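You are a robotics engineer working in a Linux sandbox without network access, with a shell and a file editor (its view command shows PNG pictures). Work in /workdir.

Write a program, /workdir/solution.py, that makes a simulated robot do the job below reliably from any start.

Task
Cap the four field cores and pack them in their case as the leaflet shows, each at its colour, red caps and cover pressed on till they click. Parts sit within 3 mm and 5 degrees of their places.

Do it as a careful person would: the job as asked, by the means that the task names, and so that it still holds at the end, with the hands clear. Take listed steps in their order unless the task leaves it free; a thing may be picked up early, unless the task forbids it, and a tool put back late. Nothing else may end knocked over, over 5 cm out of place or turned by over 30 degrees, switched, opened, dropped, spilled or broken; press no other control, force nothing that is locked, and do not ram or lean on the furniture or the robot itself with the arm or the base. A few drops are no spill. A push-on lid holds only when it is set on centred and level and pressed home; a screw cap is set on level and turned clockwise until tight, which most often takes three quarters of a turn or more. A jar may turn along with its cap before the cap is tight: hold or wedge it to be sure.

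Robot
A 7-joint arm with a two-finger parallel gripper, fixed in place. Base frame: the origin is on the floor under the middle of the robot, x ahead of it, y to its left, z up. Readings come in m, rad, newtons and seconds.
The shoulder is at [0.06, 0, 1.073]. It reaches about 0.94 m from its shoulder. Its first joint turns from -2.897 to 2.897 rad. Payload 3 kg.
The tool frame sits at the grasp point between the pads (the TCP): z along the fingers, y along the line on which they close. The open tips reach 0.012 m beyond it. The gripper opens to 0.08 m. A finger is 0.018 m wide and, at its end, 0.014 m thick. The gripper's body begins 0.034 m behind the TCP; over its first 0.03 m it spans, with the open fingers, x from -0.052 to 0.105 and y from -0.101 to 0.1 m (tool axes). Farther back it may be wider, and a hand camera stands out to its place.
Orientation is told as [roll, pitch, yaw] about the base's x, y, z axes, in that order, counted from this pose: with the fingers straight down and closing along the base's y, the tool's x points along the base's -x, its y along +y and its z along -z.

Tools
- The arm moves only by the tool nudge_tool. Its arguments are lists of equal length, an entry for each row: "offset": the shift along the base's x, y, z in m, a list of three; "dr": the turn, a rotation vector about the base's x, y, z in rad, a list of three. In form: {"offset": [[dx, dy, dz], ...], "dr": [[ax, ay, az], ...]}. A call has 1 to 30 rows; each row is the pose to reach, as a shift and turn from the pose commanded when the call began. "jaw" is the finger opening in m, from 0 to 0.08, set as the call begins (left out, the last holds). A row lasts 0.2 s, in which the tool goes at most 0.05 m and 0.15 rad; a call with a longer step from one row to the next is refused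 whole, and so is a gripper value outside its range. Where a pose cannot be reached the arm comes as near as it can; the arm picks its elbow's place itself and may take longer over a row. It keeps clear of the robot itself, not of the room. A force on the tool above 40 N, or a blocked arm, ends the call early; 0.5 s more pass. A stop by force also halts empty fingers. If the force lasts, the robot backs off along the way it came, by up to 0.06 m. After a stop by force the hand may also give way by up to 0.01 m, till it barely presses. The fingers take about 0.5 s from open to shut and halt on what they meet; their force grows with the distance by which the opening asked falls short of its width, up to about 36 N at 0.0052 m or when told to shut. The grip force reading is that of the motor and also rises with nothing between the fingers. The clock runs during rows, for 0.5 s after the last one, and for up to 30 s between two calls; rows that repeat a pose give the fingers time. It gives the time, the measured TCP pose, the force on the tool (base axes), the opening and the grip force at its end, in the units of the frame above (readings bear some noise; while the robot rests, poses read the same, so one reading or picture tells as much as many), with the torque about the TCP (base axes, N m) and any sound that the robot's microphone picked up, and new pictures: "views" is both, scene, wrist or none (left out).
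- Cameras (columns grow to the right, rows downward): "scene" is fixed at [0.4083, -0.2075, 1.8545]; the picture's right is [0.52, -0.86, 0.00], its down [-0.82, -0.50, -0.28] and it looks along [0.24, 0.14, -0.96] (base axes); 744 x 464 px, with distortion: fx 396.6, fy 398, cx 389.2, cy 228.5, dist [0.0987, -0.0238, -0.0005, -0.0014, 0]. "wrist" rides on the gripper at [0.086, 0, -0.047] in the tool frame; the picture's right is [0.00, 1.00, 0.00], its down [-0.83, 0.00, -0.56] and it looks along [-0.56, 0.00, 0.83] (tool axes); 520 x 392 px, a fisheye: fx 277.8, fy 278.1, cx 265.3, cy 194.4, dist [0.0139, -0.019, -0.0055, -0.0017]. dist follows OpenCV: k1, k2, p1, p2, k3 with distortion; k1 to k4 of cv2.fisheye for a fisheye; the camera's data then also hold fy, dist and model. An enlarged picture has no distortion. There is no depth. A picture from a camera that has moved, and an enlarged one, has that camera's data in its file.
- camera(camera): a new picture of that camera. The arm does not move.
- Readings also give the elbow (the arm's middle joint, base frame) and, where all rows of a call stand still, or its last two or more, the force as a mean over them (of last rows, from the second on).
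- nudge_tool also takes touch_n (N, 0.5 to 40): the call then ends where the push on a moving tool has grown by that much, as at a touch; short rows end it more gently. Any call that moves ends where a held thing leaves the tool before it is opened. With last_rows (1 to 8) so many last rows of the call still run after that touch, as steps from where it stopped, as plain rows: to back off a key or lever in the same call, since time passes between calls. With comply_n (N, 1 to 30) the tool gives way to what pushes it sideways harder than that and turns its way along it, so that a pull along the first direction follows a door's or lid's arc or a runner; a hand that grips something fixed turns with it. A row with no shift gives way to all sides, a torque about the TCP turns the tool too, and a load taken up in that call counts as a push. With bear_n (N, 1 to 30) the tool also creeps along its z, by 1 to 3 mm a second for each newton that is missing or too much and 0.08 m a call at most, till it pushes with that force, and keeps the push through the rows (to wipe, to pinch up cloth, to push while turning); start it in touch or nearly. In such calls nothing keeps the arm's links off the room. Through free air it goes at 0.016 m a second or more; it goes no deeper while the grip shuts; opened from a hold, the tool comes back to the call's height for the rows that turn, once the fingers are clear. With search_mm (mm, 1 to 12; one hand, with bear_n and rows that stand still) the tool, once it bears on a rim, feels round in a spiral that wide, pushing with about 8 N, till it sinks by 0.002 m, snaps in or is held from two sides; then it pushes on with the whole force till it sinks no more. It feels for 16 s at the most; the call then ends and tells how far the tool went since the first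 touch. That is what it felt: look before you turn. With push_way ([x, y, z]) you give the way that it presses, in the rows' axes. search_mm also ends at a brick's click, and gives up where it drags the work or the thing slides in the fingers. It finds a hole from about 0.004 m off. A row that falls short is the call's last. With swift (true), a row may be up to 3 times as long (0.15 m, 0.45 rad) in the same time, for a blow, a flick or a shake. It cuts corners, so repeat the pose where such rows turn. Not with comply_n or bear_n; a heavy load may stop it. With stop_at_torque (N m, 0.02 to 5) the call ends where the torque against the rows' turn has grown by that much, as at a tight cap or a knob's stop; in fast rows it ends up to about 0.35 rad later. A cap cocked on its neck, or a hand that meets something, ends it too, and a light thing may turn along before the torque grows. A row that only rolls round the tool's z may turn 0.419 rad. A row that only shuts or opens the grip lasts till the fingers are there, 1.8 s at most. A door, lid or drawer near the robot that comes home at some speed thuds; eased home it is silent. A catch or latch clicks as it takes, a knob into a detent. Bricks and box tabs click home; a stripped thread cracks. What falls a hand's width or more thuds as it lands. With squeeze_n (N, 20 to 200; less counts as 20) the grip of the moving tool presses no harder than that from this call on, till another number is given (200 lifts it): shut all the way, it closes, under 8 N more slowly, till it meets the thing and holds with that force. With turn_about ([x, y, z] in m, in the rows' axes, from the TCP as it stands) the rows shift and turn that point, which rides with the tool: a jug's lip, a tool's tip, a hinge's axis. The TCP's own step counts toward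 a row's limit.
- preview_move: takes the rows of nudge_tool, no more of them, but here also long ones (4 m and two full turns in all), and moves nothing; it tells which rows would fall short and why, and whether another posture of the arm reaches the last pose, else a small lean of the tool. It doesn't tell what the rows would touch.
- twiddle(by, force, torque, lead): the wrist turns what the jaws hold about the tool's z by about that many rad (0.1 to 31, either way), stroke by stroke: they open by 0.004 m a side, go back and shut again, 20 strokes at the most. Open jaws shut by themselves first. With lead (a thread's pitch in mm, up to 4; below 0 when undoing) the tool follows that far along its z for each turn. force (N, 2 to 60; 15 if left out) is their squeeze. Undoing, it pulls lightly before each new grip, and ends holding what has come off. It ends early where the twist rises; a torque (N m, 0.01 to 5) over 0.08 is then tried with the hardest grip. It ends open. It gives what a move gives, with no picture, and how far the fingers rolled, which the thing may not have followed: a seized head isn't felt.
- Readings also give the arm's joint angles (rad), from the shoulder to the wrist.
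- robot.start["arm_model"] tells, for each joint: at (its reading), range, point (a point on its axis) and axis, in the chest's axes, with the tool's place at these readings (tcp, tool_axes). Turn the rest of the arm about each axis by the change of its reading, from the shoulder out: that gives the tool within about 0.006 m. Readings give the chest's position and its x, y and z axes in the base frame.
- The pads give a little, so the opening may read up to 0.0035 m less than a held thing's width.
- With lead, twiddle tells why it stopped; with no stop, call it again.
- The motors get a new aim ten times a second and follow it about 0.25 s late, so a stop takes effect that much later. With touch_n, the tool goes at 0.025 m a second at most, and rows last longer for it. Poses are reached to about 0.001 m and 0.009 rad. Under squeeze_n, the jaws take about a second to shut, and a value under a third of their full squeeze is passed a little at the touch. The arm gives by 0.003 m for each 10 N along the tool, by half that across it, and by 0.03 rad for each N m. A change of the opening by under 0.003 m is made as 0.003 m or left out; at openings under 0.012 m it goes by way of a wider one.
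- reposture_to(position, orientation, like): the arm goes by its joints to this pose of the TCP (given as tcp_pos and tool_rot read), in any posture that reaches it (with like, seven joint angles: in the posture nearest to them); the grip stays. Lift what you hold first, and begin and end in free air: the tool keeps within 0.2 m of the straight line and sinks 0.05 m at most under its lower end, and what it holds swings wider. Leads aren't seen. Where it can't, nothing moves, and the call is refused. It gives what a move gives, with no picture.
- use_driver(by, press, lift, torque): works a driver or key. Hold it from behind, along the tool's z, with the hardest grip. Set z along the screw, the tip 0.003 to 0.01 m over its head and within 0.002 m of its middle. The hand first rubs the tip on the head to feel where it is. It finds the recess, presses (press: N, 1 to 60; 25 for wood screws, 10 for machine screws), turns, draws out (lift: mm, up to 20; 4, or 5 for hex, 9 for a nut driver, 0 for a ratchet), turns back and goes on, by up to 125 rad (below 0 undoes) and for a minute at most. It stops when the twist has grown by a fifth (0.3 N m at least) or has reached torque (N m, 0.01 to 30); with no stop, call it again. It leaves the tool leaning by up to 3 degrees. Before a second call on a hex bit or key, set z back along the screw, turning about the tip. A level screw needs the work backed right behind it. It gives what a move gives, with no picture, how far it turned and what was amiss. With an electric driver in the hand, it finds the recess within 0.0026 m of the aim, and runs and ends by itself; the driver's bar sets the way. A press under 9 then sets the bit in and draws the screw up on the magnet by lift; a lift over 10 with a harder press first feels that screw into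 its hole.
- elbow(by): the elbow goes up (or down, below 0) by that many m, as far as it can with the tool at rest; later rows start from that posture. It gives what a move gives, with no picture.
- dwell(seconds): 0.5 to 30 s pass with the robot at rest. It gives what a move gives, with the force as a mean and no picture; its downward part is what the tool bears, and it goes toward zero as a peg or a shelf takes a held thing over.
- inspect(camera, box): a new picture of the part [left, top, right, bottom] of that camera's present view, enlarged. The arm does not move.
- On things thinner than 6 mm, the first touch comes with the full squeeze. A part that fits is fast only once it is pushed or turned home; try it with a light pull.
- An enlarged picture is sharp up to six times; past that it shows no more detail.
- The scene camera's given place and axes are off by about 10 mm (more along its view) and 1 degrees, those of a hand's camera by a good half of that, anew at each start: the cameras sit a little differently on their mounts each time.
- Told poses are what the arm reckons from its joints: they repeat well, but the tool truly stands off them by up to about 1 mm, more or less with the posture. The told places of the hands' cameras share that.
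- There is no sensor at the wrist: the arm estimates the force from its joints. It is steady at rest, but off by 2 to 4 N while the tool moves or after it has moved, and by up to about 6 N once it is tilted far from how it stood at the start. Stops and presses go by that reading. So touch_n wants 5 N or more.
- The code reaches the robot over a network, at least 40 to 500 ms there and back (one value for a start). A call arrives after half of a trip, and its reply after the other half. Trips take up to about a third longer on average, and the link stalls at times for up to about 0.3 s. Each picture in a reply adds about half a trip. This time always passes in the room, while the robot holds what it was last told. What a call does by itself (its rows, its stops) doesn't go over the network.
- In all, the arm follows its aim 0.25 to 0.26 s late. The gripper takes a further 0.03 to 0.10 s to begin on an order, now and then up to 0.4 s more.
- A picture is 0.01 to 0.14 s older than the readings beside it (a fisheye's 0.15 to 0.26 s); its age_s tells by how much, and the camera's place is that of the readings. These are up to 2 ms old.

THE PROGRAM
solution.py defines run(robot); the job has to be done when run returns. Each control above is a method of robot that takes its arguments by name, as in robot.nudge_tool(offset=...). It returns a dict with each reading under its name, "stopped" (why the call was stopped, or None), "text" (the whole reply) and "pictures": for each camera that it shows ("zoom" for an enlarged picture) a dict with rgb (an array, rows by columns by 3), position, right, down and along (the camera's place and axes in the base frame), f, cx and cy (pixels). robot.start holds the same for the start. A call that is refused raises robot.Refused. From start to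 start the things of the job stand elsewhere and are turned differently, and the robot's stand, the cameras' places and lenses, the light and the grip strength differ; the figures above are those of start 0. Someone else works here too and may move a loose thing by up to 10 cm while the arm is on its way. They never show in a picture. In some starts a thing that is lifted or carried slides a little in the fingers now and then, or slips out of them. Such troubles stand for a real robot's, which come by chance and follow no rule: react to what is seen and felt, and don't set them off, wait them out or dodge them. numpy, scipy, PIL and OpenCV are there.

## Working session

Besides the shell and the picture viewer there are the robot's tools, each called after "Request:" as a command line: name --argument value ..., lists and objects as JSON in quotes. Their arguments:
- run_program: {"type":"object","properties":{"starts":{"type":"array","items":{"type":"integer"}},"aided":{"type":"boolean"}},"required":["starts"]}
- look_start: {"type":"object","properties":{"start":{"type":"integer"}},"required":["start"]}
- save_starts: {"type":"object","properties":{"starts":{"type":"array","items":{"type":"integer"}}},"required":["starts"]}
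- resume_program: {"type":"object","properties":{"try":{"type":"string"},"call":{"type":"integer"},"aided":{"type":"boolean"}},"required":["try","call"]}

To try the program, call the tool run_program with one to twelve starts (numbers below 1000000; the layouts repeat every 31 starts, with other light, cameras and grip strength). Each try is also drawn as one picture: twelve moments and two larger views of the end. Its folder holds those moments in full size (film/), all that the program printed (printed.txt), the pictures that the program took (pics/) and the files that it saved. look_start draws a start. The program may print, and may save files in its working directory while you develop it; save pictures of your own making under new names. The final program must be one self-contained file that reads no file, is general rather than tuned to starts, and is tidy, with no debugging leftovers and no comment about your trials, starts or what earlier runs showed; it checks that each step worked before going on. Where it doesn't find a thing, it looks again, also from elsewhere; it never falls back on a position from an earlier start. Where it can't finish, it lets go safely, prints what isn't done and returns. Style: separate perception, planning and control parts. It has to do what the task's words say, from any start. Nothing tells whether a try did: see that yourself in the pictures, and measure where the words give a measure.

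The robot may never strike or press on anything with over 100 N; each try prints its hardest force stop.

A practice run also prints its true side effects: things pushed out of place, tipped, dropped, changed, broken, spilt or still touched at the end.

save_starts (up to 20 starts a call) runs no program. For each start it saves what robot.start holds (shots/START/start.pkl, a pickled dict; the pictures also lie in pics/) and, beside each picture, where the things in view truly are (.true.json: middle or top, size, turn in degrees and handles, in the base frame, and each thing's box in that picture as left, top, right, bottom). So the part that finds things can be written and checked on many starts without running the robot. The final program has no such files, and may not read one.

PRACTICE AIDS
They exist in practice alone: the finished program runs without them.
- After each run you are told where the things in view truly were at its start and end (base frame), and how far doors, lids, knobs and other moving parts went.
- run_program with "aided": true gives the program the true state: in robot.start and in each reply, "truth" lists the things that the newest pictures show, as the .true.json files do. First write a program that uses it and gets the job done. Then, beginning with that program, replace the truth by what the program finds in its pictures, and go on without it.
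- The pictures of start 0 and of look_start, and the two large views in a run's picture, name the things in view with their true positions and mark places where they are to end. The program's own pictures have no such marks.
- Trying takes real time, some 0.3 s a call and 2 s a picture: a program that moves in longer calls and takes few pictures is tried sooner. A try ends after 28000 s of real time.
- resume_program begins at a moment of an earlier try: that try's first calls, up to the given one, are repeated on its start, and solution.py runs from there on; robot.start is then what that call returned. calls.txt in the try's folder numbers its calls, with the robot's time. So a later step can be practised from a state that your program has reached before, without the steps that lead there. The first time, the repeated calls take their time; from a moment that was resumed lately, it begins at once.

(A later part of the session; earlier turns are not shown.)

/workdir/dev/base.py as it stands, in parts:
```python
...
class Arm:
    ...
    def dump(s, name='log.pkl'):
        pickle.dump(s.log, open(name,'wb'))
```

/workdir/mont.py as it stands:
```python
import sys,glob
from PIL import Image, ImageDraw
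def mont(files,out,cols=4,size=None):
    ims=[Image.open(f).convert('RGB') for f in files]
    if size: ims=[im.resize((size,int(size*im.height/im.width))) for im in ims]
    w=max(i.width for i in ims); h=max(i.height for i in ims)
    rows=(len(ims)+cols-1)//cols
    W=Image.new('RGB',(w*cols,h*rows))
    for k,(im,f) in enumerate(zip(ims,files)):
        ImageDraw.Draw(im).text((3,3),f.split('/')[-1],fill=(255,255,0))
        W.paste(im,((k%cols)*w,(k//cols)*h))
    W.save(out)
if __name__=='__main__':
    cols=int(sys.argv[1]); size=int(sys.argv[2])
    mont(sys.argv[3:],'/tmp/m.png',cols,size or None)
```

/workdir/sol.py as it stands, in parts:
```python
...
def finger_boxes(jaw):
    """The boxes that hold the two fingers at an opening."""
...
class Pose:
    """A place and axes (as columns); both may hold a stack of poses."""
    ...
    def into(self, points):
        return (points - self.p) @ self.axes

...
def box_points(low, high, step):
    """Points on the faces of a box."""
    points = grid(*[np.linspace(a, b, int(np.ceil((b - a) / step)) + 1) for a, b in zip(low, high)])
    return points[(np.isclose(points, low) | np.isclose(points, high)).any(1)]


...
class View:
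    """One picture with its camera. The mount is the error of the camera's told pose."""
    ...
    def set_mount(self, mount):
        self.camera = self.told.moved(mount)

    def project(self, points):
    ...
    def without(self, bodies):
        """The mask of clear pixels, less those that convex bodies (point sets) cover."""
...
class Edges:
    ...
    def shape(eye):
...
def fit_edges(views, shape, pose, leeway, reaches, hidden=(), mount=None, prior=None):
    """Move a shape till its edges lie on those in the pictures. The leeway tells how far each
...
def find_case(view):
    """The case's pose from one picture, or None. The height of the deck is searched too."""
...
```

Request:
run_program --starts '[1,3,6,8,11,18,23,26,30]' --aided true

```text
start 1: the program ran to its end; ended at 45 s after 27 calls; force stops 0; side effects: none; picture: runs/010_start1/film.png
truly, at the start (base frame, m): foot cap middle [0.212, 0.436, 0.748], turned -151.0 degrees; field core middle [0.093, 0.512, 0.765], turned -28.0 degrees; foot cap middle [0.158, 0.588, 0.748], turned 38.0 degrees; field core middle [0.408, 0.179, 0.765], turned -111.0 degrees; foot cap middle [0.327, 0.582, 0.748], turned -128.0 degrees; field core middle [0.509, 0.098, 0.765], turned -172.0 degrees; foot cap middle [0.276, 0.702, 0.748], turned 104.0 degrees; field core middle [0.255, 0.341, 0.765], turned -95.0 degrees; top cap middle [0.577, 0.167, 0.746], turned 53.0 degrees; top cap middle [0.791, 0.081, 0.746], turned -77.0 degrees; top cap middle [0.647, 0.217, 0.746], turned 41.0 degrees; top cap middle [0.65, 0.098, 0.746], turned 121.0 degrees; case cover middle [0.55, 0.423, 0.786], turned -43.0 degrees; core case middle [0.438, 0.339, 0.752], turned -45.0 degrees
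truly, at the end (base frame, m): foot cap middle [0.212, 0.436, 0.748], turned -151.0 degrees; field core middle [0.093, 0.512, 0.765], turned -28.0 degrees; foot cap middle [0.158, 0.588, 0.748], turned 38.0 degrees; field core middle [0.408, 0.179, 0.765], turned -111.0 degrees; foot cap middle [0.327, 0.582, 0.748], turned -128.0 degrees; field core middle [0.509, 0.098, 0.765], turned -172.0 degrees; foot cap middle [0.276, 0.702, 0.748], turned 104.0 degrees; field core middle [0.255, 0.341, 0.765], turned -95.0 degrees; top cap middle [0.577, 0.167, 0.746], turned 53.0 degrees; top cap middle [0.791, 0.081, 0.746], turned -77.0 degrees; top cap middle [0.647, 0.217, 0.746], turned 41.0 degrees; top cap middle [0.65, 0.098, 0.746], turned 121.0 degrees; case cover middle [0.55, 0.423, 0.786], turned -43.0 degrees; core case middle [0.438, 0.339, 0.752], turned -45.0 degrees; leaflet middle [0.703, 0.51, 0.873], turned -45.0 degrees
0 (array([0.4506, 0.3404, 0.7636]), np.float64(-45.758806493406986))
[ 0.42  0.34  0.94  0.    0.   -0.43] 0.307
[ 0.33  0.37  0.94 -0.    0.    0.77] 0.342
[ 0.51  0.25  0.93 -0.14  0.14  0.77] 0.247
[ 0.45  0.34  0.88 -0.   -0.    2.34] 0.289
[ 0.49  0.35  0.98 -0.22 -0.21  2.34] 0.238
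[ 0.46  0.35  0.95  0.18 -0.24  3.77] 0.333

start 3: the program ran to its end; ended at 46 s after 27 calls; force stops 0; side effects: none; picture: runs/010_start3/film.png
truly, at the start (base frame, m): foot cap middle [0.301, 0.607, 0.748], turned 146.0 degrees; field core middle [0.141, 0.57, 0.765], turned -161.0 degrees; foot cap middle [0.095, 0.676, 0.748], turned -32.0 degrees; field core middle [0.465, 0.284, 0.765], turned 162.0 degrees; foot cap middle [0.435, 0.726, 0.748], turned 149.0 degrees; field core middle [0.609, 0.119, 0.765], turned -103.0 degrees; foot cap middle [0.275, 0.718, 0.748], turned -2.0 degrees; field core middle [0.284, 0.449, 0.765], turned -149.0 degrees; top cap middle [0.635, 0.289, 0.746], turned 47.0 degrees; top cap middle [0.729, 0.189, 0.746], turned -142.0 degrees; top cap middle [0.75, 0.318, 0.746], turned 24.0 degrees; top cap middle [0.853, 0.356, 0.746], turned 10.0 degrees; case cover middle [0.606, 0.516, 0.786], turned -42.0 degrees
truly, at the end (base frame, m): foot cap middle [0.301, 0.607, 0.748], turned 146.0 degrees; field core middle [0.141, 0.57, 0.765], turned -161.0 degrees; foot cap middle [0.095, 0.676, 0.748], turned -32.0 degrees; field core middle [0.465, 0.284, 0.765], turned 162.0 degrees; foot cap middle [0.435, 0.726, 0.748], turned 149.0 degrees; field core middle [0.609, 0.119, 0.765], turned -103.0 degrees; foot cap middle [0.275, 0.718, 0.748], turned -2.0 degrees; field core middle [0.284, 0.449, 0.765], turned -149.0 degrees; top cap middle [0.635, 0.289, 0.746], turned 47.0 degrees; top cap middle [0.729, 0.189, 0.746], turned -142.0 degrees; top cap middle [0.75, 0.318, 0.746], turned 24.0 degrees; top cap middle [0.853, 0.356, 0.746], turned 10.0 degrees; case cover middle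 [0.606, 0.516, 0.786], turned -42.0 degrees; core case middle [0.473, 0.445, 0.752], turned -45.0 degrees; leaflet middle [0.695, 0.732, 0.873], turned -52.0 degrees
0 (array([0.4729, 0.4552, 0.7652]), np.float64(-44.50430580866653))
[ 0.44  0.45  0.94  0.    0.   -0.41] 0.209
[ 0.36  0.48  0.94 -0.    0.    0.79] 0.238
[ 0.53  0.37  0.93 -0.14  0.14  0.79] 0.161
[ 0.47  0.46  0.88 -0.   -0.    2.36] 0.192
[ 0.51  0.47  0.98 -0.21 -0.21  2.36] 0.139
[ 0.48  0.46  0.95  0.18 -0.24  3.79] 0.236

start 6: the program ran to its end; ended at 39 s after 27 calls; force stops 0; side effects: none; picture: runs/010_start6/film.png
truly, at the start (base frame, m): foot cap middle [0.279, 0.664, 0.748], turned -30.0 degrees; field core middle [0.112, 0.651, 0.765], turned 43.0 degrees; foot cap middle [0.198, 0.705, 0.748], turned 44.0 degrees; field core middle [0.537, 0.214, 0.765], turned -18.0 degrees; foot cap middle [0.433, 0.712, 0.748], turned -4.0 degrees; field core middle [0.639, 0.143, 0.765], turned 139.0 degrees; foot cap middle [0.26, 0.8, 0.748], turned 40.0 degrees; field core middle [0.198, 0.561, 0.765], turned 44.0 degrees; top cap middle [0.622, 0.264, 0.746], turned 52.0 degrees; top cap middle [0.735, 0.081, 0.746], turned 142.0 degrees; top cap middle [0.732, 0.28, 0.746], turned -177.0 degrees; top cap middle [0.878, 0.318, 0.746], turned -139.0 degrees; case cover middle [0.597, 0.525, 0.786], turned -50.0 degrees; core case middle [0.473, 0.445, 0.752], turned -45.0 degrees
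truly, at the end (base frame, m): foot cap middle [0.279, 0.664, 0.748], turned -30.0 degrees; field core middle [0.112, 0.651, 0.765], turned 43.0 degrees; foot cap middle [0.198, 0.705, 0.748], turned 44.0 degrees; field core middle [0.537, 0.214, 0.765], turned -18.0 degrees; foot cap middle [0.433, 0.712, 0.748], turned -4.0 degrees; field core middle [0.639, 0.143, 0.765], turned 139.0 degrees; foot cap middle [0.26, 0.8, 0.748], turned 40.0 degrees; field core middle [0.198, 0.561, 0.765], turned 44.0 degrees; top cap middle [0.622, 0.264, 0.746], turned 52.0 degrees; top cap middle [0.735, 0.081, 0.746], turned 142.0 degrees; top cap middle [0.732, 0.28, 0.746], turned -177.0 degrees; top cap middle [0.878, 0.318, 0.746], turned -139.0 degrees; case cover middle [0.597, 0.525, 0.786], turned -50.0 degrees; core case middle [0.473, 0.445, 0.752], turned -45.0 degrees; leaflet middle [0.736, 0.705, 0.873], turned -37.0 degrees
0 (array([0.475 , 0.4528, 0.7716]), np.float64(-44.93777572477652))
[ 0.44  0.45  0.95  0.    0.   -0.41] 0.209
[ 0.36  0.48  0.95 -0.    0.    0.79] 0.237
[ 0.53  0.37  0.94 -0.14  0.14  0.79] 0.161
[ 0.47  0.46  0.89 -0.   -0.    2.36] 0.192
[ 0.52  0.47  0.99 -0.21 -0.21  2.36] 0.138
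[ 0.48  0.46  0.96  0.18 -0.24  3.79] 0.236

start 8: the program ran to its end; ended at 42 s after 27 calls; force stops 0; side effects: none; picture: runs/010_start8/film.png
truly, at the start (base frame, m): foot cap middle [0.259, 0.474, 0.748], turned -52.0 degrees; field core middle [0.071, 0.557, 0.765], turned 20.0 degrees; foot cap middle [0.178, 0.582, 0.748], turned 169.0 degrees; field core middle [0.466, 0.155, 0.765], turned 123.0 degrees; foot cap middle [0.373, 0.668, 0.748], turned 49.0 degrees; field core middle [0.598, 0.007, 0.765], turned -94.0 degrees; foot cap middle [0.316, 0.733, 0.748], turned 129.0 degrees; field core middle [0.214, 0.38, 0.765], turned 27.0 degrees; top cap middle [0.589, 0.169, 0.746], turned 69.0 degrees; top cap middle [0.669, 0.105, 0.746], turned 46.0 degrees; top cap middle [0.726, 0.281, 0.746], turned 46.0 degrees; top cap middle [0.78, 0.201, 0.746], turned 131.0 degrees; case cover middle [0.501, 0.477, 0.786], turned -47.0 degrees; core case middle [0.438, 0.339, 0.752], turned -45.0 degrees; leaflet middle [0.743, 0.533, 0.873], turned -36.0 degrees
truly, at the end (base frame, m): foot cap middle [0.259, 0.474, 0.748], turned -52.0 degrees; field core middle [0.071, 0.557, 0.765], turned 20.0 degrees; foot cap middle [0.178, 0.582, 0.748], turned 169.0 degrees; field core middle [0.466, 0.155, 0.765], turned 123.0 degrees; foot cap middle [0.373, 0.668, 0.748], turned 49.0 degrees; field core middle [0.598, 0.007, 0.765], turned -94.0 degrees; foot cap middle [0.316, 0.733, 0.748], turned 129.0 degrees; field core middle [0.214, 0.38, 0.765], turned 27.0 degrees; top cap middle [0.589, 0.169, 0.746], turned 69.0 degrees; top cap middle [0.669, 0.105, 0.746], turned 46.0 degrees; top cap middle [0.726, 0.281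, 0.746], turned 46.0 degrees; top cap middle [0.78, 0.201, 0.746], turned 131.0 degrees; case cover middle [0.501, 0.477, 0.786], turned -47.0 degrees; core case middle [0.438, 0.339, 0.752], turned -45.0 degrees; leaflet middle [0.743, 0.533, 0.873], turned -36.0 degrees
0 (array([0.4423, 0.3311, 0.7753]), np.float64(-45.31224926081273))
[ 0.41  0.33  0.95  0.    0.   -0.42] 0.317
[ 0.33  0.36  0.95 -0.    0.    0.78] 0.353
[ 0.5   0.25  0.94 -0.14  0.14  0.78] 0.256
[ 0.44  0.33  0.89 -0.   -0.    2.35] 0.301
[ 0.48  0.35  0.99 -0.21 -0.21  2.35] 0.248
[ 0.45  0.34  0.96  0.18 -0.24  3.78] 0.344

start 11: the program ran to its end; ended at 48 s after 27 calls; force stops 0; side effects: none; picture: runs/010_start11/film.png
truly, at the start (base frame, m): foot cap middle [0.407, 0.499, 0.748], turned -43.0 degrees; field core middle [0.222, 0.455, 0.765], turned 84.0 degrees; foot cap middle [0.292, 0.611, 0.748], turned -70.0 degrees; field core middle [0.605, 0.113, 0.765], turned -39.0 degrees; foot cap middle [0.526, 0.609, 0.748], turned 110.0 degrees; field core middle [0.687, 0.022, 0.765], turned -51.0 degrees; foot cap middle [0.45, 0.68, 0.748], turned -35.0 degrees; field core middle [0.411, 0.318, 0.765], turned -26.0 degrees; top cap middle [0.719, 0.149, 0.746], turned 171.0 degrees; top cap middle [0.837, 0.042, 0.746], turned -163.0 degrees; top cap middle [0.83, 0.211, 0.746], turned 55.0 degrees; top cap middle [0.925, 0.144, 0.746], turned -46.0 degrees; case cover middle [0.668, 0.441, 0.786], turned -45.0 degrees
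truly, at the end (base frame, m): foot cap middle [0.407, 0.499, 0.748], turned -43.0 degrees; foot cap middle [0.292, 0.611, 0.748], turned -70.0 degrees; field core middle [0.605, 0.113, 0.765], turned -39.0 degrees; foot cap middle [0.526, 0.609, 0.748], turned 110.0 degrees; field core middle [0.687, 0.022, 0.765], turned -51.0 degrees; foot cap middle [0.45, 0.68, 0.748], turned -35.0 degrees; field core middle [0.411, 0.318, 0.765], turned -26.0 degrees; top cap middle [0.719, 0.149, 0.746], turned 171.0 degrees; top cap middle [0.837, 0.042, 0.746], turned -163.0 degrees; top cap middle [0.83, 0.211, 0.746], turned 55.0 degrees; top cap middle [0.925, 0.144, 0.746], turned -46.0 degrees; case cover middle [0.668, 0.441, 0.786], turned -45.0 degrees; core case middle [0.579, 0.339, 0.752], turned -45.0 degrees; leaflet middle [0.798, 0.596, 0.873], turned -53.0 degrees
0 (array([0.5317, 0.387 , 0.7783]), np.float64(-44.893123635149024))
[ 0.5   0.38  0.96  0.    0.   -0.41] 0.215
[ 0.41  0.41  0.96 -0.    0.    0.79] 0.255
[ 0.59  0.3   0.95 -0.14  0.14  0.79] 0.151
[ 0.53  0.39  0.9  -0.   -0.    2.36] 0.197
[ 0.57  0.4   1.   -0.21 -0.21  2.36] 0.147
[ 0.54  0.39  0.97  0.18 -0.24  3.79] 0.24

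start 18: the program ran to its end; ended at 54 s after 27 calls; force stops 0; side effects: none; picture: runs/010_start18/film.png
truly, at the start (base frame, m): foot cap middle [0.131, 0.498, 0.748], turned 53.0 degrees; field core middle [0.001, 0.637, 0.765], turned -19.0 degrees; foot cap middle [0.154, 0.624, 0.748], turned 22.0 degrees; field core middle [0.454, 0.199, 0.765], turned 136.0 degrees; foot cap middle [0.336, 0.681, 0.748], turned 47.0 degrees; field core middle [0.481, 0.113, 0.765], turned 29.0 degrees; foot cap middle [0.311, 0.786, 0.748], turned 35.0 degrees; field core middle [0.201, 0.422, 0.765], turned 139.0 degrees; top cap middle [0.551, 0.208, 0.746], turned -141.0 degrees; top cap middle [0.585, 0.098, 0.746], turned 134.0 degrees; top cap middle [0.602, 0.308, 0.746], turned -46.0 degrees; top cap middle [0.693, 0.247, 0.746], turned -168.0 degrees; case cover middle [0.486, 0.514, 0.786], turned -46.0 degrees; core case middle [0.367, 0.409, 0.752], turned -45.0 degrees; leaflet middle [0.675, 0.611, 0.873], turned -52.0 degrees
truly, at the end (base frame, m): foot cap middle [0.131, 0.498, 0.748], turned 53.0 degrees; field core middle [0.001, 0.637, 0.765], turned -19.0 degrees; foot cap middle [0.154, 0.624, 0.748], turned 22.0 degrees; field core middle [0.454, 0.199, 0.765], turned 136.0 degrees; foot cap middle [0.336, 0.681, 0.748], turned 47.0 degrees; field core middle [0.481, 0.113, 0.765], turned 29.0 degrees; foot cap middle [0.311, 0.786, 0.748], turned 35.0 degrees; field core middle [0.201, 0.422, 0.765], turned 139.0 degrees; top cap middle [0.551, 0.208, 0.746], turned -141.0 degrees; top cap middle [0.585, 0.098, 0.746], turned 134.0 degrees; top cap middle [0.602, 0.308, 0.746], turned -46.0 degrees; top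 cap middle [0.693, 0.247, 0.746], turned -168.0 degrees; case cover middle [0.486, 0.514, 0.786], turned -46.0 degrees; core case middle [0.367, 0.409, 0.752], turned -45.0 degrees; leaflet middle [0.675, 0.611, 0.873], turned -52.0 degrees
0 (array([0.3702, 0.4073, 0.7698]), np.float64(-44.98671798143523))
[ 0.34  0.41  0.95  0.    0.   -0.41] 0.307
[ 0.25  0.43  0.95 -0.    0.    0.79] 0.326
[ 0.43  0.32  0.94 -0.14  0.14  0.79] 0.269
[ 0.37  0.41  0.89 -0.   -0.    2.36] 0.294
[ 0.41  0.42  0.99 -0.21 -0.21  2.36] 0.235
[ 0.38  0.41  0.96  0.18 -0.24  3.79] 0.336

start 23: the program ran to its end; ended at 49 s after 31 calls; force stops 0; side effects: none; picture: runs/010_start23/film.png
truly, at the start (base frame, m): foot cap middle [0.378, 0.591, 0.748], turned -49.0 degrees; field core middle [0.274, 0.637, 0.765], turned -51.0 degrees; foot cap middle [0.204, 0.732, 0.748], turned -176.0 degrees; field core middle [0.578, 0.255, 0.765], turned -51.0 degrees; foot cap middle [0.435, 0.664, 0.748], turned -55.0 degrees; field core middle [0.65, 0.175, 0.765], turned -78.0 degrees; foot cap middle [0.345, 0.716, 0.748], turned -130.0 degrees; field core middle [0.3, 0.552, 0.765], turned -63.0 degrees; top cap middle [0.687, 0.268, 0.746], turned 67.0 degrees; top cap middle [0.771, 0.204, 0.746], turned 12.0 degrees; top cap middle [0.8, 0.324, 0.746], turned 36.0 degrees; top cap middle [0.92, 0.184, 0.746], turned -159.0 degrees; case cover middle [0.636, 0.547, 0.786], turned -48.0 degrees
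truly, at the end (base frame, m): foot cap middle [0.378, 0.591, 0.748], turned -49.0 degrees; field core middle [0.274, 0.637, 0.765], turned -51.0 degrees; foot cap middle [0.204, 0.732, 0.748], turned -176.0 degrees; field core middle [0.578, 0.255, 0.765], turned -51.0 degrees; foot cap middle [0.435, 0.664, 0.748], turned -55.0 degrees; field core middle [0.65, 0.175, 0.765], turned -78.0 degrees; foot cap middle [0.345, 0.716, 0.748], turned -130.0 degrees; field core middle [0.3, 0.552, 0.765], turned -63.0 degrees; top cap middle [0.687, 0.268, 0.746], turned 67.0 degrees; top cap middle [0.771, 0.204, 0.746], turned 12.0 degrees; top cap middle [0.8, 0.324, 0.746], turned 36.0 degrees; top cap middle [0.92, 0.184, 0.746], turned -159.0 degrees; case cover middle [0.636, 0.547, 0.786], turned -48.0 degrees; core case middle [0.544, 0.445, 0.752], turned -45.0 degrees; leaflet middle [0.82, 0.691, 0.873], turned -47.0 degrees
0 None
-0.6 None
0.6 (array([0.5507, 0.4504, 0.7526]), np.float64(-44.86697256489773))
[ 0.52  0.45  0.93  0.    0.   -0.41] 0.162
[ 0.43  0.47  0.93 -0.    0.    0.79] 0.199
[ 0.61  0.36  0.92 -0.14  0.14  0.79] 0.104
[ 0.55  0.45  0.87 -0.   -0.    2.36] 0.142
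[ 0.59  0.47  0.97 -0.21 -0.21  2.36] 0.095
[ 0.56  0.46  0.94  0.18 -0.24  3.79] 0.187

start 26: the program ran to its end; ended at 48 s after 27 calls; force stops 0; side effects: none; picture: runs/010_start26/film.png
truly, at the start (base frame, m): foot cap middle [0.379, 0.547, 0.748], turned -82.0 degrees; field core middle [0.25, 0.573, 0.765], turned -103.0 degrees; foot cap middle [0.326, 0.653, 0.748], turned 103.0 degrees; field core middle [0.695, 0.127, 0.765], turned -30.0 degrees; foot cap middle [0.471, 0.642, 0.748], turned 73.0 degrees; field core middle [0.794, 0.048, 0.765], turned 147.0 degrees; foot cap middle [0.519, 0.741, 0.748], turned 30.0 degrees; field core middle [0.325, 0.449, 0.765], turned 31.0 degrees; top cap middle [0.613, 0.208, 0.746], turned 26.0 degrees; top cap middle [0.736, 0.232, 0.746], turned -132.0 degrees; top cap middle [0.842, 0.34, 0.746], turned 53.0 degrees; top cap middle [0.874, 0.129, 0.746], turned 153.0 degrees; case cover middle [0.683, 0.507, 0.786], turned -47.0 degrees; core case middle [0.579, 0.409, 0.752], turned -45.0 degrees
truly, at the end (base frame, m): foot cap middle [0.379, 0.547, 0.748], turned -82.0 degrees; field core middle [0.25, 0.573, 0.765], turned -103.0 degrees; foot cap middle [0.326, 0.653, 0.748], turned 103.0 degrees; field core middle [0.695, 0.127, 0.765], turned -30.0 degrees; foot cap middle [0.471, 0.642, 0.748], turned 73.0 degrees; field core middle [0.794, 0.048, 0.765], turned 147.0 degrees; foot cap middle [0.519, 0.741, 0.748], turned 30.0 degrees; field core middle [0.325, 0.449, 0.765], turned 31.0 degrees; top cap middle [0.613, 0.208, 0.746], turned 26.0 degrees; top cap middle [0.736, 0.232, 0.746], turned -132.0 degrees; top cap middle [0.842, 0.34, 0.746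], turned 53.0 degrees; top cap middle [0.874, 0.129, 0.746], turned 153.0 degrees; case cover middle [0.683, 0.507, 0.786], turned -47.0 degrees; core case middle [0.579, 0.409, 0.752], turned -45.0 degrees; leaflet middle [0.894, 0.587, 0.873], turned -37.0 degrees
0 (array([0.5852, 0.4133, 0.7689]), np.float64(-45.24590863816687))
[ 0.55  0.41  0.95  0.    0.   -0.42] 0.159
[ 0.47  0.44  0.95 -0.    0.    0.78] 0.202
[ 0.64  0.33  0.94 -0.14  0.14  0.78] 0.094
[ 0.58  0.42  0.89 -0.   -0.    2.35] 0.139
[ 0.63  0.43  0.99 -0.21 -0.21  2.35] 0.093
[ 0.59  0.42  0.96  0.18 -0.24  3.78] 0.183

start 30: the program ran to its end; ended at 37 s after 27 calls; force stops 0; side effects: none; picture: runs/010_start30/film.png
truly, at the start (base frame, m): foot cap middle [0.353, 0.578, 0.748], turned -27.0 degrees; field core middle [0.188, 0.667, 0.765], turned -114.0 degrees; foot cap middle [0.305, 0.706, 0.748], turned -75.0 degrees; field core middle [0.662, 0.184, 0.765], turned -88.0 degrees; foot cap middle [0.444, 0.683, 0.748], turned -74.0 degrees; field core middle [0.804, 0.118, 0.765], turned 91.0 degrees; foot cap middle [0.411, 0.811, 0.748], turned -138.0 degrees; field core middle [0.331, 0.456, 0.765], turned 114.0 degrees; top cap middle [0.704, 0.29, 0.746], turned -40.0 degrees; top cap middle [0.769, 0.229, 0.746], turned 39.0 degrees; top cap middle [0.824, 0.373, 0.746], turned -139.0 degrees; top cap middle [0.885, 0.265, 0.746], turned 54.0 degrees; case cover middle [0.654, 0.535, 0.786], turned -51.0 degrees; core case middle [0.544, 0.445, 0.752], turned -45.0 degrees
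truly, at the end (base frame, m): foot cap middle [0.353, 0.578, 0.748], turned -27.0 degrees; field core middle [0.188, 0.667, 0.765], turned -114.0 degrees; foot cap middle [0.305, 0.706, 0.748], turned -75.0 degrees; field core middle [0.662, 0.184, 0.765], turned -88.0 degrees; foot cap middle [0.444, 0.683, 0.748], turned -74.0 degrees; field core middle [0.804, 0.118, 0.765], turned 91.0 degrees; foot cap middle [0.411, 0.811, 0.748], turned -138.0 degrees; field core middle [0.331, 0.456, 0.765], turned 114.0 degrees; top cap middle [0.704, 0.29, 0.746], turned -40.0 degrees; top cap middle [0.769, 0.229, 0.746], turned 39.0 degrees; top cap middle [0.824, 0.373, 0.746], turned -139.0 degrees; top cap middle [0.885, 0.265, 0.746], turned 54.0 degrees; case cover middle [0.654, 0.535, 0.786], turned -51.0 degrees; core case middle [0.544, 0.445, 0.752], turned -45.0 degrees; leaflet middle [0.74, 0.746, 0.873], turned -40.0 degrees
0 (array([0.5386, 0.451 , 0.7718]), np.float64(-44.87489960865659))
[ 0.51  0.45  0.95  0.    0.   -0.41] 0.167
[ 0.42  0.48  0.95 -0.    0.    0.79] 0.203
[ 0.59  0.37  0.94 -0.14  0.14  0.79] 0.111
[ 0.54  0.45  0.89 -0.   -0.    2.36] 0.149
[ 0.58  0.47  0.99 -0.21 -0.21  2.36] 0.099
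[ 0.55  0.46  0.96  0.18 -0.24  3.79] 0.193
```

```bash
cd /workdir && mv runs/009_start0 runs/010_start0 && ls runs/010_start6/pics | head -40 && python3 mont.py 4 400 runs/010_start6/pics/*.png
```

```text
000_scene.json
000_scene.png
000_wrist.json
000_wrist.png
003_wrist.json
003_wrist.png
006_wrist.json
006_wrist.png
008_wrist.json
008_wrist.png
011_wrist.json
011_wrist.png
013_wrist.json
013_wrist.png
014_zoom.json
014_zoom.png
017_wrist.json
017_wrist.png
018_zoom.json
018_zoom.png
020_wrist.json
020_wrist.png
021_zoom.json
021_zoom.png
024_wrist.json
024_wrist.png
025_zoom.json
025_zoom.png
027_wrist.json
027_wrist.png
028_zoom.json
028_zoom.png
031_wrist.json
031_wrist.png
032_zoom.json
032_zoom.png
```

View /tmp/m.png

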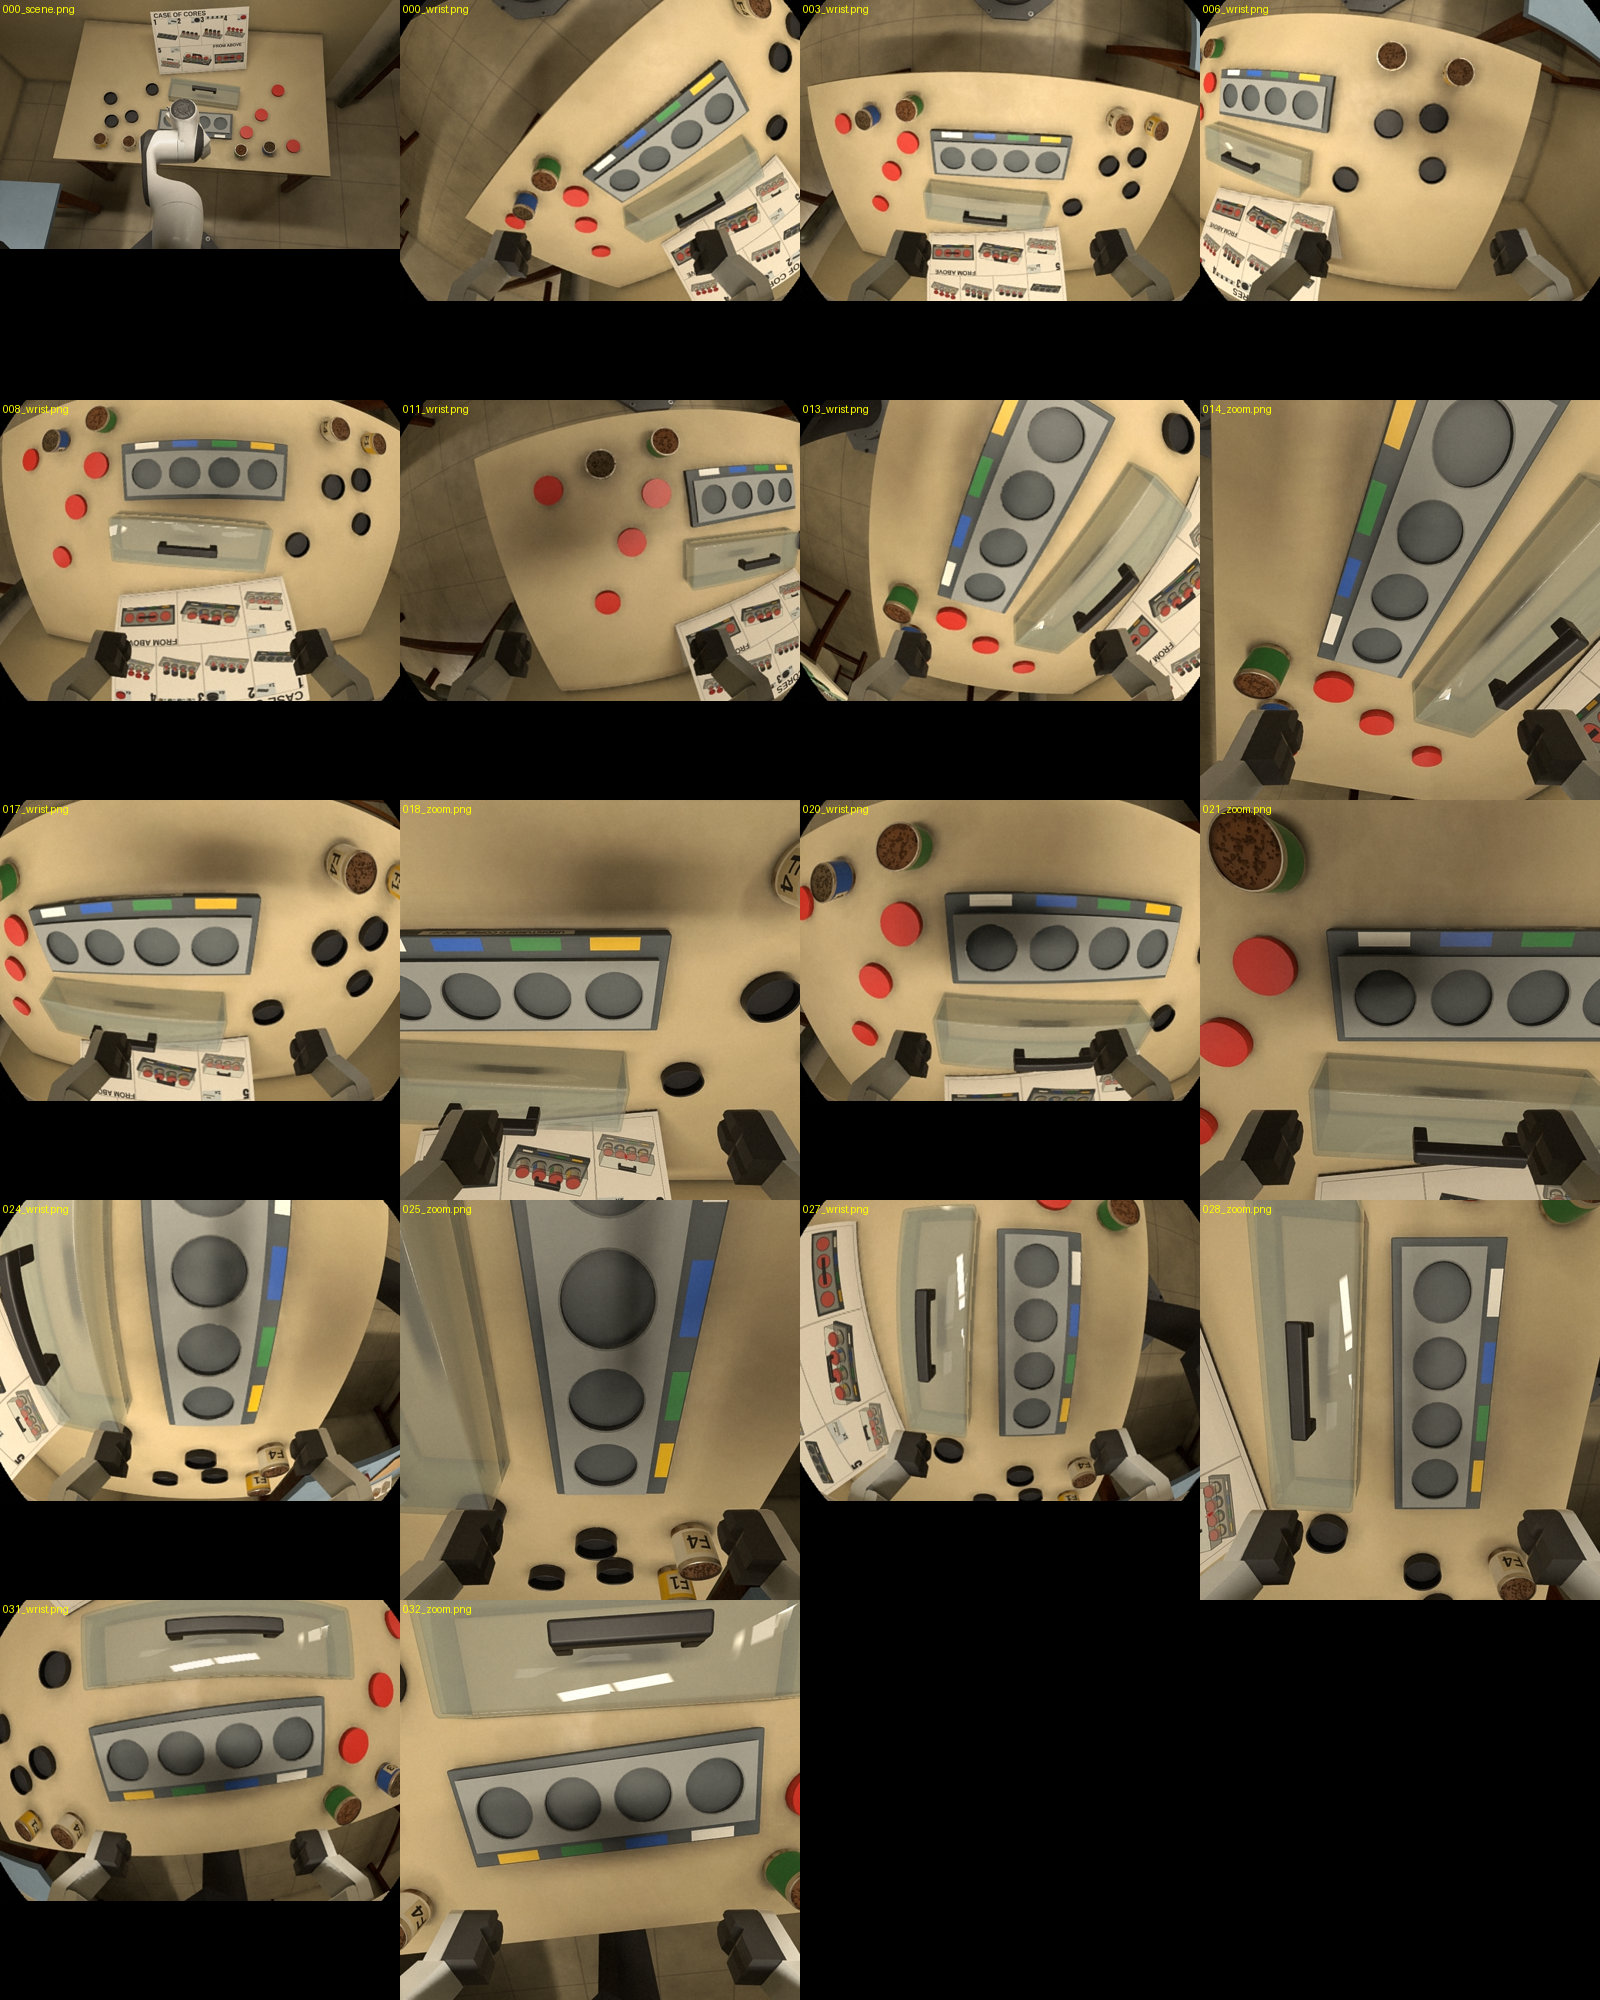

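```bash
cd /workdir && ls runs/010_start6 && head -c 1200 shots/6/pics/000_scene.true.json && cat > dev/off.py <<'EOF'
import sys; sys.path.insert(0,'/workdir')
from sol import *
import pickle,json,time,glob
np.set_printoptions(precision=4,suppress=True,linewidth=170)
STARTS=[0,1,3,6,8,11,18,23,26,30]
def truth(s):
    out=[]
    for c in ('scene','wrist'):
        for x in json.load(open(f'/workdir/shots/{s}/pics/000_{c}.true.json'))['things']:
            if not any(x['name']==y['name'] and np.allclose(x['centre'],y['centre']) for y in out): out.append(x)
    return out
def mkview(e,mount=np.zeros(6)):
    v=View(e['pic'],mount); h=Pose(*e['hand'])
    v.clear=v.without([h.out(box_points(np.subtract(low,0.002),np.add(high,0.002),0.01)) for low,high in finger_boxes(e['width'])])
    v.hand=h
    return v
def load(s,run='010'):
    log=pickle.load(open(f'/workdir/runs/{run}_start{s}/log.pkl','rb'))
    return [mkview(e) for e in log]
def draw(v,shape,pose,img=None,col=(0,255,0),k=2):
    img=cv2.resize(v.rgb,None,fx=k,fy=k,interpolation=cv2.INTER_CUBIC) if img is None else img
    for e in shape(pose.into(v.camera.p)):
        for p in v.project(pose.out(e.points[e.valid])):
            cv2.circle(img,tuple(int(round(x)) for x in (p+.5)*k-.5),0,col,-1)
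    return img
def save(ims,cols=3,name='/tmp/m.png'):
    h=max(i.shape[0] for i in ims); w=max(i.shape[1] for i in ims); r=-(-len(ims)//cols)
    W=np.zeros((h*r,w*cols,3),np.uint8)
    for k,i in enumerate(ims): W[k//cols*h:k//cols*h+i.shape[0],k%cols*w:k%cols*w+i.shape[1]]=i
    cv2.imwrite(name,W[...,::-1])
EOF
cat > dev/t2.py <<'EOF'
from off import *
res={}
for s in STARTS:
    V=load(s); V=V[-15:]
    t0=time.time()
    c=find_case(V[1])
    fish=V[3::2]; zoom=V[4::2]
    for name,vs in (('fish',fish+V[:3]),('zoom',zoom),('both',V)):
        for v in V: v.set_mount(np.zeros(6))
        f=fit_edges(vs,case_shape,c,(.02,.02,.02,.001,.001,.05),(.012,.01,.008,.006,.004,.003,.002,.002,.0015),mount=np.zeros(6))
        print(s,name,f.pose.out([0,-.006,0]),round(np.degrees(f.pose.yaw),2),(f.mount*1000).round(1),round(f.support,2),f.count)
    res[s]=(f.pose,f.mount)
    print('  ',[(x['centre'],x['yaw']) for x in truth(s) if x['name']=='core case'],round(time.time()-t0,1))
pickle.dump(res,open('/workdir/dev/cal.pkl','wb'))
EOF
cd dev && python3 t2.py
```

```text
calls.txt
film
film.png
log.pkl
pics
printed.txt
solution.py
{"time_s": 0.0, "things": [{"name": "foot cap", "centre": [0.279, 0.664, 0.748], "size": [0.059, 0.059, 0.017], "yaw": -30.0, "tilt": 0, "foot_top_z": [0.74, 0.757], "box": [232, 205, 258, 229]}, {"name": "field core", "centre": [0.112, 0.651, 0.765], "size": [0.053, 0.053, 0.05], "yaw": 43.0, "tilt": 0, "foot_top_z": [0.74, 0.79], "box": [174, 247, 203, 275]}, {"name": "foot cap", "centre": [0.198, 0.705, 0.748], "size": [0.059, 0.059, 0.017], "yaw": 44.0, "tilt": 0, "foot_top_z": [0.74, 0.757], "box": [194, 213, 221, 238]}, {"name": "field core", "centre": [0.537, 0.214, 0.765], "size": [0.053, 0.053, 0.05], "yaw": -18.0, "tilt": 0, "foot_top_z": [0.74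, 0.79], "box": [435, 268, 460, 295]}, {"name": "foot cap", "centre": [0.433, 0.712, 0.748], "size": [0.059, 0.059, 0.017], "yaw": -4.0, "tilt": 0, "foot_top_z": [0.74, 0.757], "box": [271, 155, 296, 179]}, {"name": "field core", "centre": [0.639, 0.143, 0.765], "size": [0.053, 0.053, 0.05], "yaw": 139.0, "tilt": 0, "foot_top_z": [0.74, 0.79], "box": [487, 263, 513, 290]}, {"name": "foot cap", "centre": [0.26, 0.8, 0.748], "size": [0.059, 0.059, 0.017], "yaw": 40.0, "tilt": 0, "foot_top_z": [0.74, 0.757], "box": [192, 171, 219, 196]0 fish [ 0.6491 -0.0182  0.7634] -90.05 [ 5.   2.9  6.  -1.6  2.9  2. ] 0.86 3056
0 zoom [ 0.6491 -0.0183  0.7633] -89.96 [4.8 3.  6.2 0.6 2.7 0.8] 0.85 1832
0 both [ 0.649  -0.0182  0.7633] -90.0 [ 4.8  2.7  6.  -1.2  2.9  2.4] 0.84 4889
   [([0.649, -0.02, 0.752], -90.0)] 2.9
1 fish [0.439  0.3367 0.7633] -45.25 [ 1.6 -4.8 -3.7 -2.1  2.  -7.2] 0.91 3077
1 zoom [0.4387 0.3366 0.7651] -45.2 [ 1.7 -4.7 -6.  -3.1  0.8 -7.8] 0.95 1859
1 both [0.4389 0.3367 0.7644] -45.21 [ 1.4 -5.1 -5.2 -3.6  2.1 -7. ] 0.91 4940
   [([0.438, 0.339, 0.752], -45.0)] 2.6
3 fish [0.4723 0.4449 0.7644] -44.92 [-2.  -3.4  1.   2.2 -5.4  4.7] 0.93 3067
3 zoom [0.4722 0.4448 0.765 ] -44.86 [-2.5 -3.5  0.3  2.4 -5.1  4.2] 0.95 1845
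3 both [0.4723 0.4448 0.765 ] -44.88 [-2.4 -3.6  0.3  1.8 -5.1  5. ] 0.92 4913
   [] 3.0
6 fish [0.4727 0.4455 0.7642] -44.9 [-2.4 -5.9  5.  -3.5 -2.7 -1.4] 0.91 3077
6 zoom [0.4728 0.4456 0.7639] -44.91 [-3.3 -6.1  5.6 -2.3 -0.9 -0.7] 0.93 1840
6 both [0.4727 0.4456 0.7644] -44.89 [-2.9 -6.4  4.9 -4.6 -1.8 -0.7] 0.89 4917
   [([0.473, 0.445, 0.752], -45.0)] 2.8
8 fish [0.4356 0.3282 0.7563] -45.21 [-0.3 -7.5 17.2  0.8  4.7 -2.1] 0.54 3061
8 zoom [0.4351 0.3278 0.7607] -45.05 [ 1.1 -4.8 11.8  6.1 -1.5 -6.5] 0.4 1842
8 both [0.4354 0.3277 0.7562] -45.31 [ 1.2 -8.6 15.8 -1.1 -3.1 -1.7] 0.48 4914
   [([0.438, 0.339, 0.752], -45.0)] 3.0
11 fish [0.5792 0.3387 0.7639] -45.02 [ 2.3  0.5 16.8 -3.6  0.5  2.3] 0.94 2948
11 zoom [0.5773 0.3303 0.7754] -44.13 [ -4.1  -2.1   3.3  -5.2   6.4 -12.5] 0.42 1725
11 both [0.5778 0.3306 0.7581] -45.19 [-2.9 -9.3 19.7 -7.4  0.5  5. ] 0.51 4672
   [] 2.7
18 fish [0.3666 0.4098 0.765 ] -45.03 [ 2.8  1.2  5.2 -3.   3.   1. ] 0.93 3064
18 zoom [0.3666 0.4098 0.7641] -45.04 [ 2.2  0.4  6.3 -3.2  3.5  1.8] 0.94 1837
18 both [0.3666 0.4097 0.7647] -45.01 [ 2.5  0.6  5.5 -3.6  3.2  1.5] 0.91 4901
   [([0.367, 0.409, 0.752], -45.0)] 2.7
23 fish [0.5447 0.4453 0.7633] -44.95 [ -0.3   0.6 -11.7  -1.1   0.7   3.5] 0.86 3103
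23 zoom [0.5446 0.4454 0.7627] -45.14 [  0.1  -0.3 -10.7  -2.3  -2.3   5.4] 0.79 1861
23 both [0.5446 0.4453 0.7641] -45.02 [ -0.1   0.6 -12.3  -1.5  -0.6   4.5] 0.83 4965
   [] 2.8
26 fish [0.5786 0.4098 0.7635] -45.03 [-4.8  0.8  0.1  9.3 13.6 -2.9] 0.92 3075
26 zoom [0.5785 0.4098 0.7647] -44.91 [-5.2  1.1 -0.8 10.3 14.1 -4.6] 0.93 1847
26 both [0.5785 0.4098 0.7642] -44.97 [-5.2  0.6 -0.5  8.8 14.1 -2.9] 0.91 4930
   [([0.579, 0.409, 0.752], -45.0)] 2.7
30 fish [0.5427 0.4451 0.7631] -45.02 [ -6.4  -7.6   9.3 -15.2  -3.6  -0.1] 0.9 3085
30 zoom [0.5425 0.4452 0.7645] -44.79 [ -6.1  -6.9   8.3 -13.1  -6.1  -3.4] 0.91 1845
30 both [0.5426 0.4451 0.7638] -44.97 [ -6.5  -7.5   8.8 -14.8  -4.1  -0. ] 0.87 4929
   [([0.544, 0.445, 0.752], -45.0)] 2.7
```

```bash
cd /workdir && python3 mont.py 4 400 $(ls runs/010_start23/pics/*wrist.png | head -4) $(ls runs/010_start11/pics/*wrist.png | head -4) $(ls runs/010_start0/pics/*wrist.png | sed -n 2,5p) $(ls runs/010_start8/pics/*wrist.png | sed -n 2,5p)
```

```text
(no output)
```

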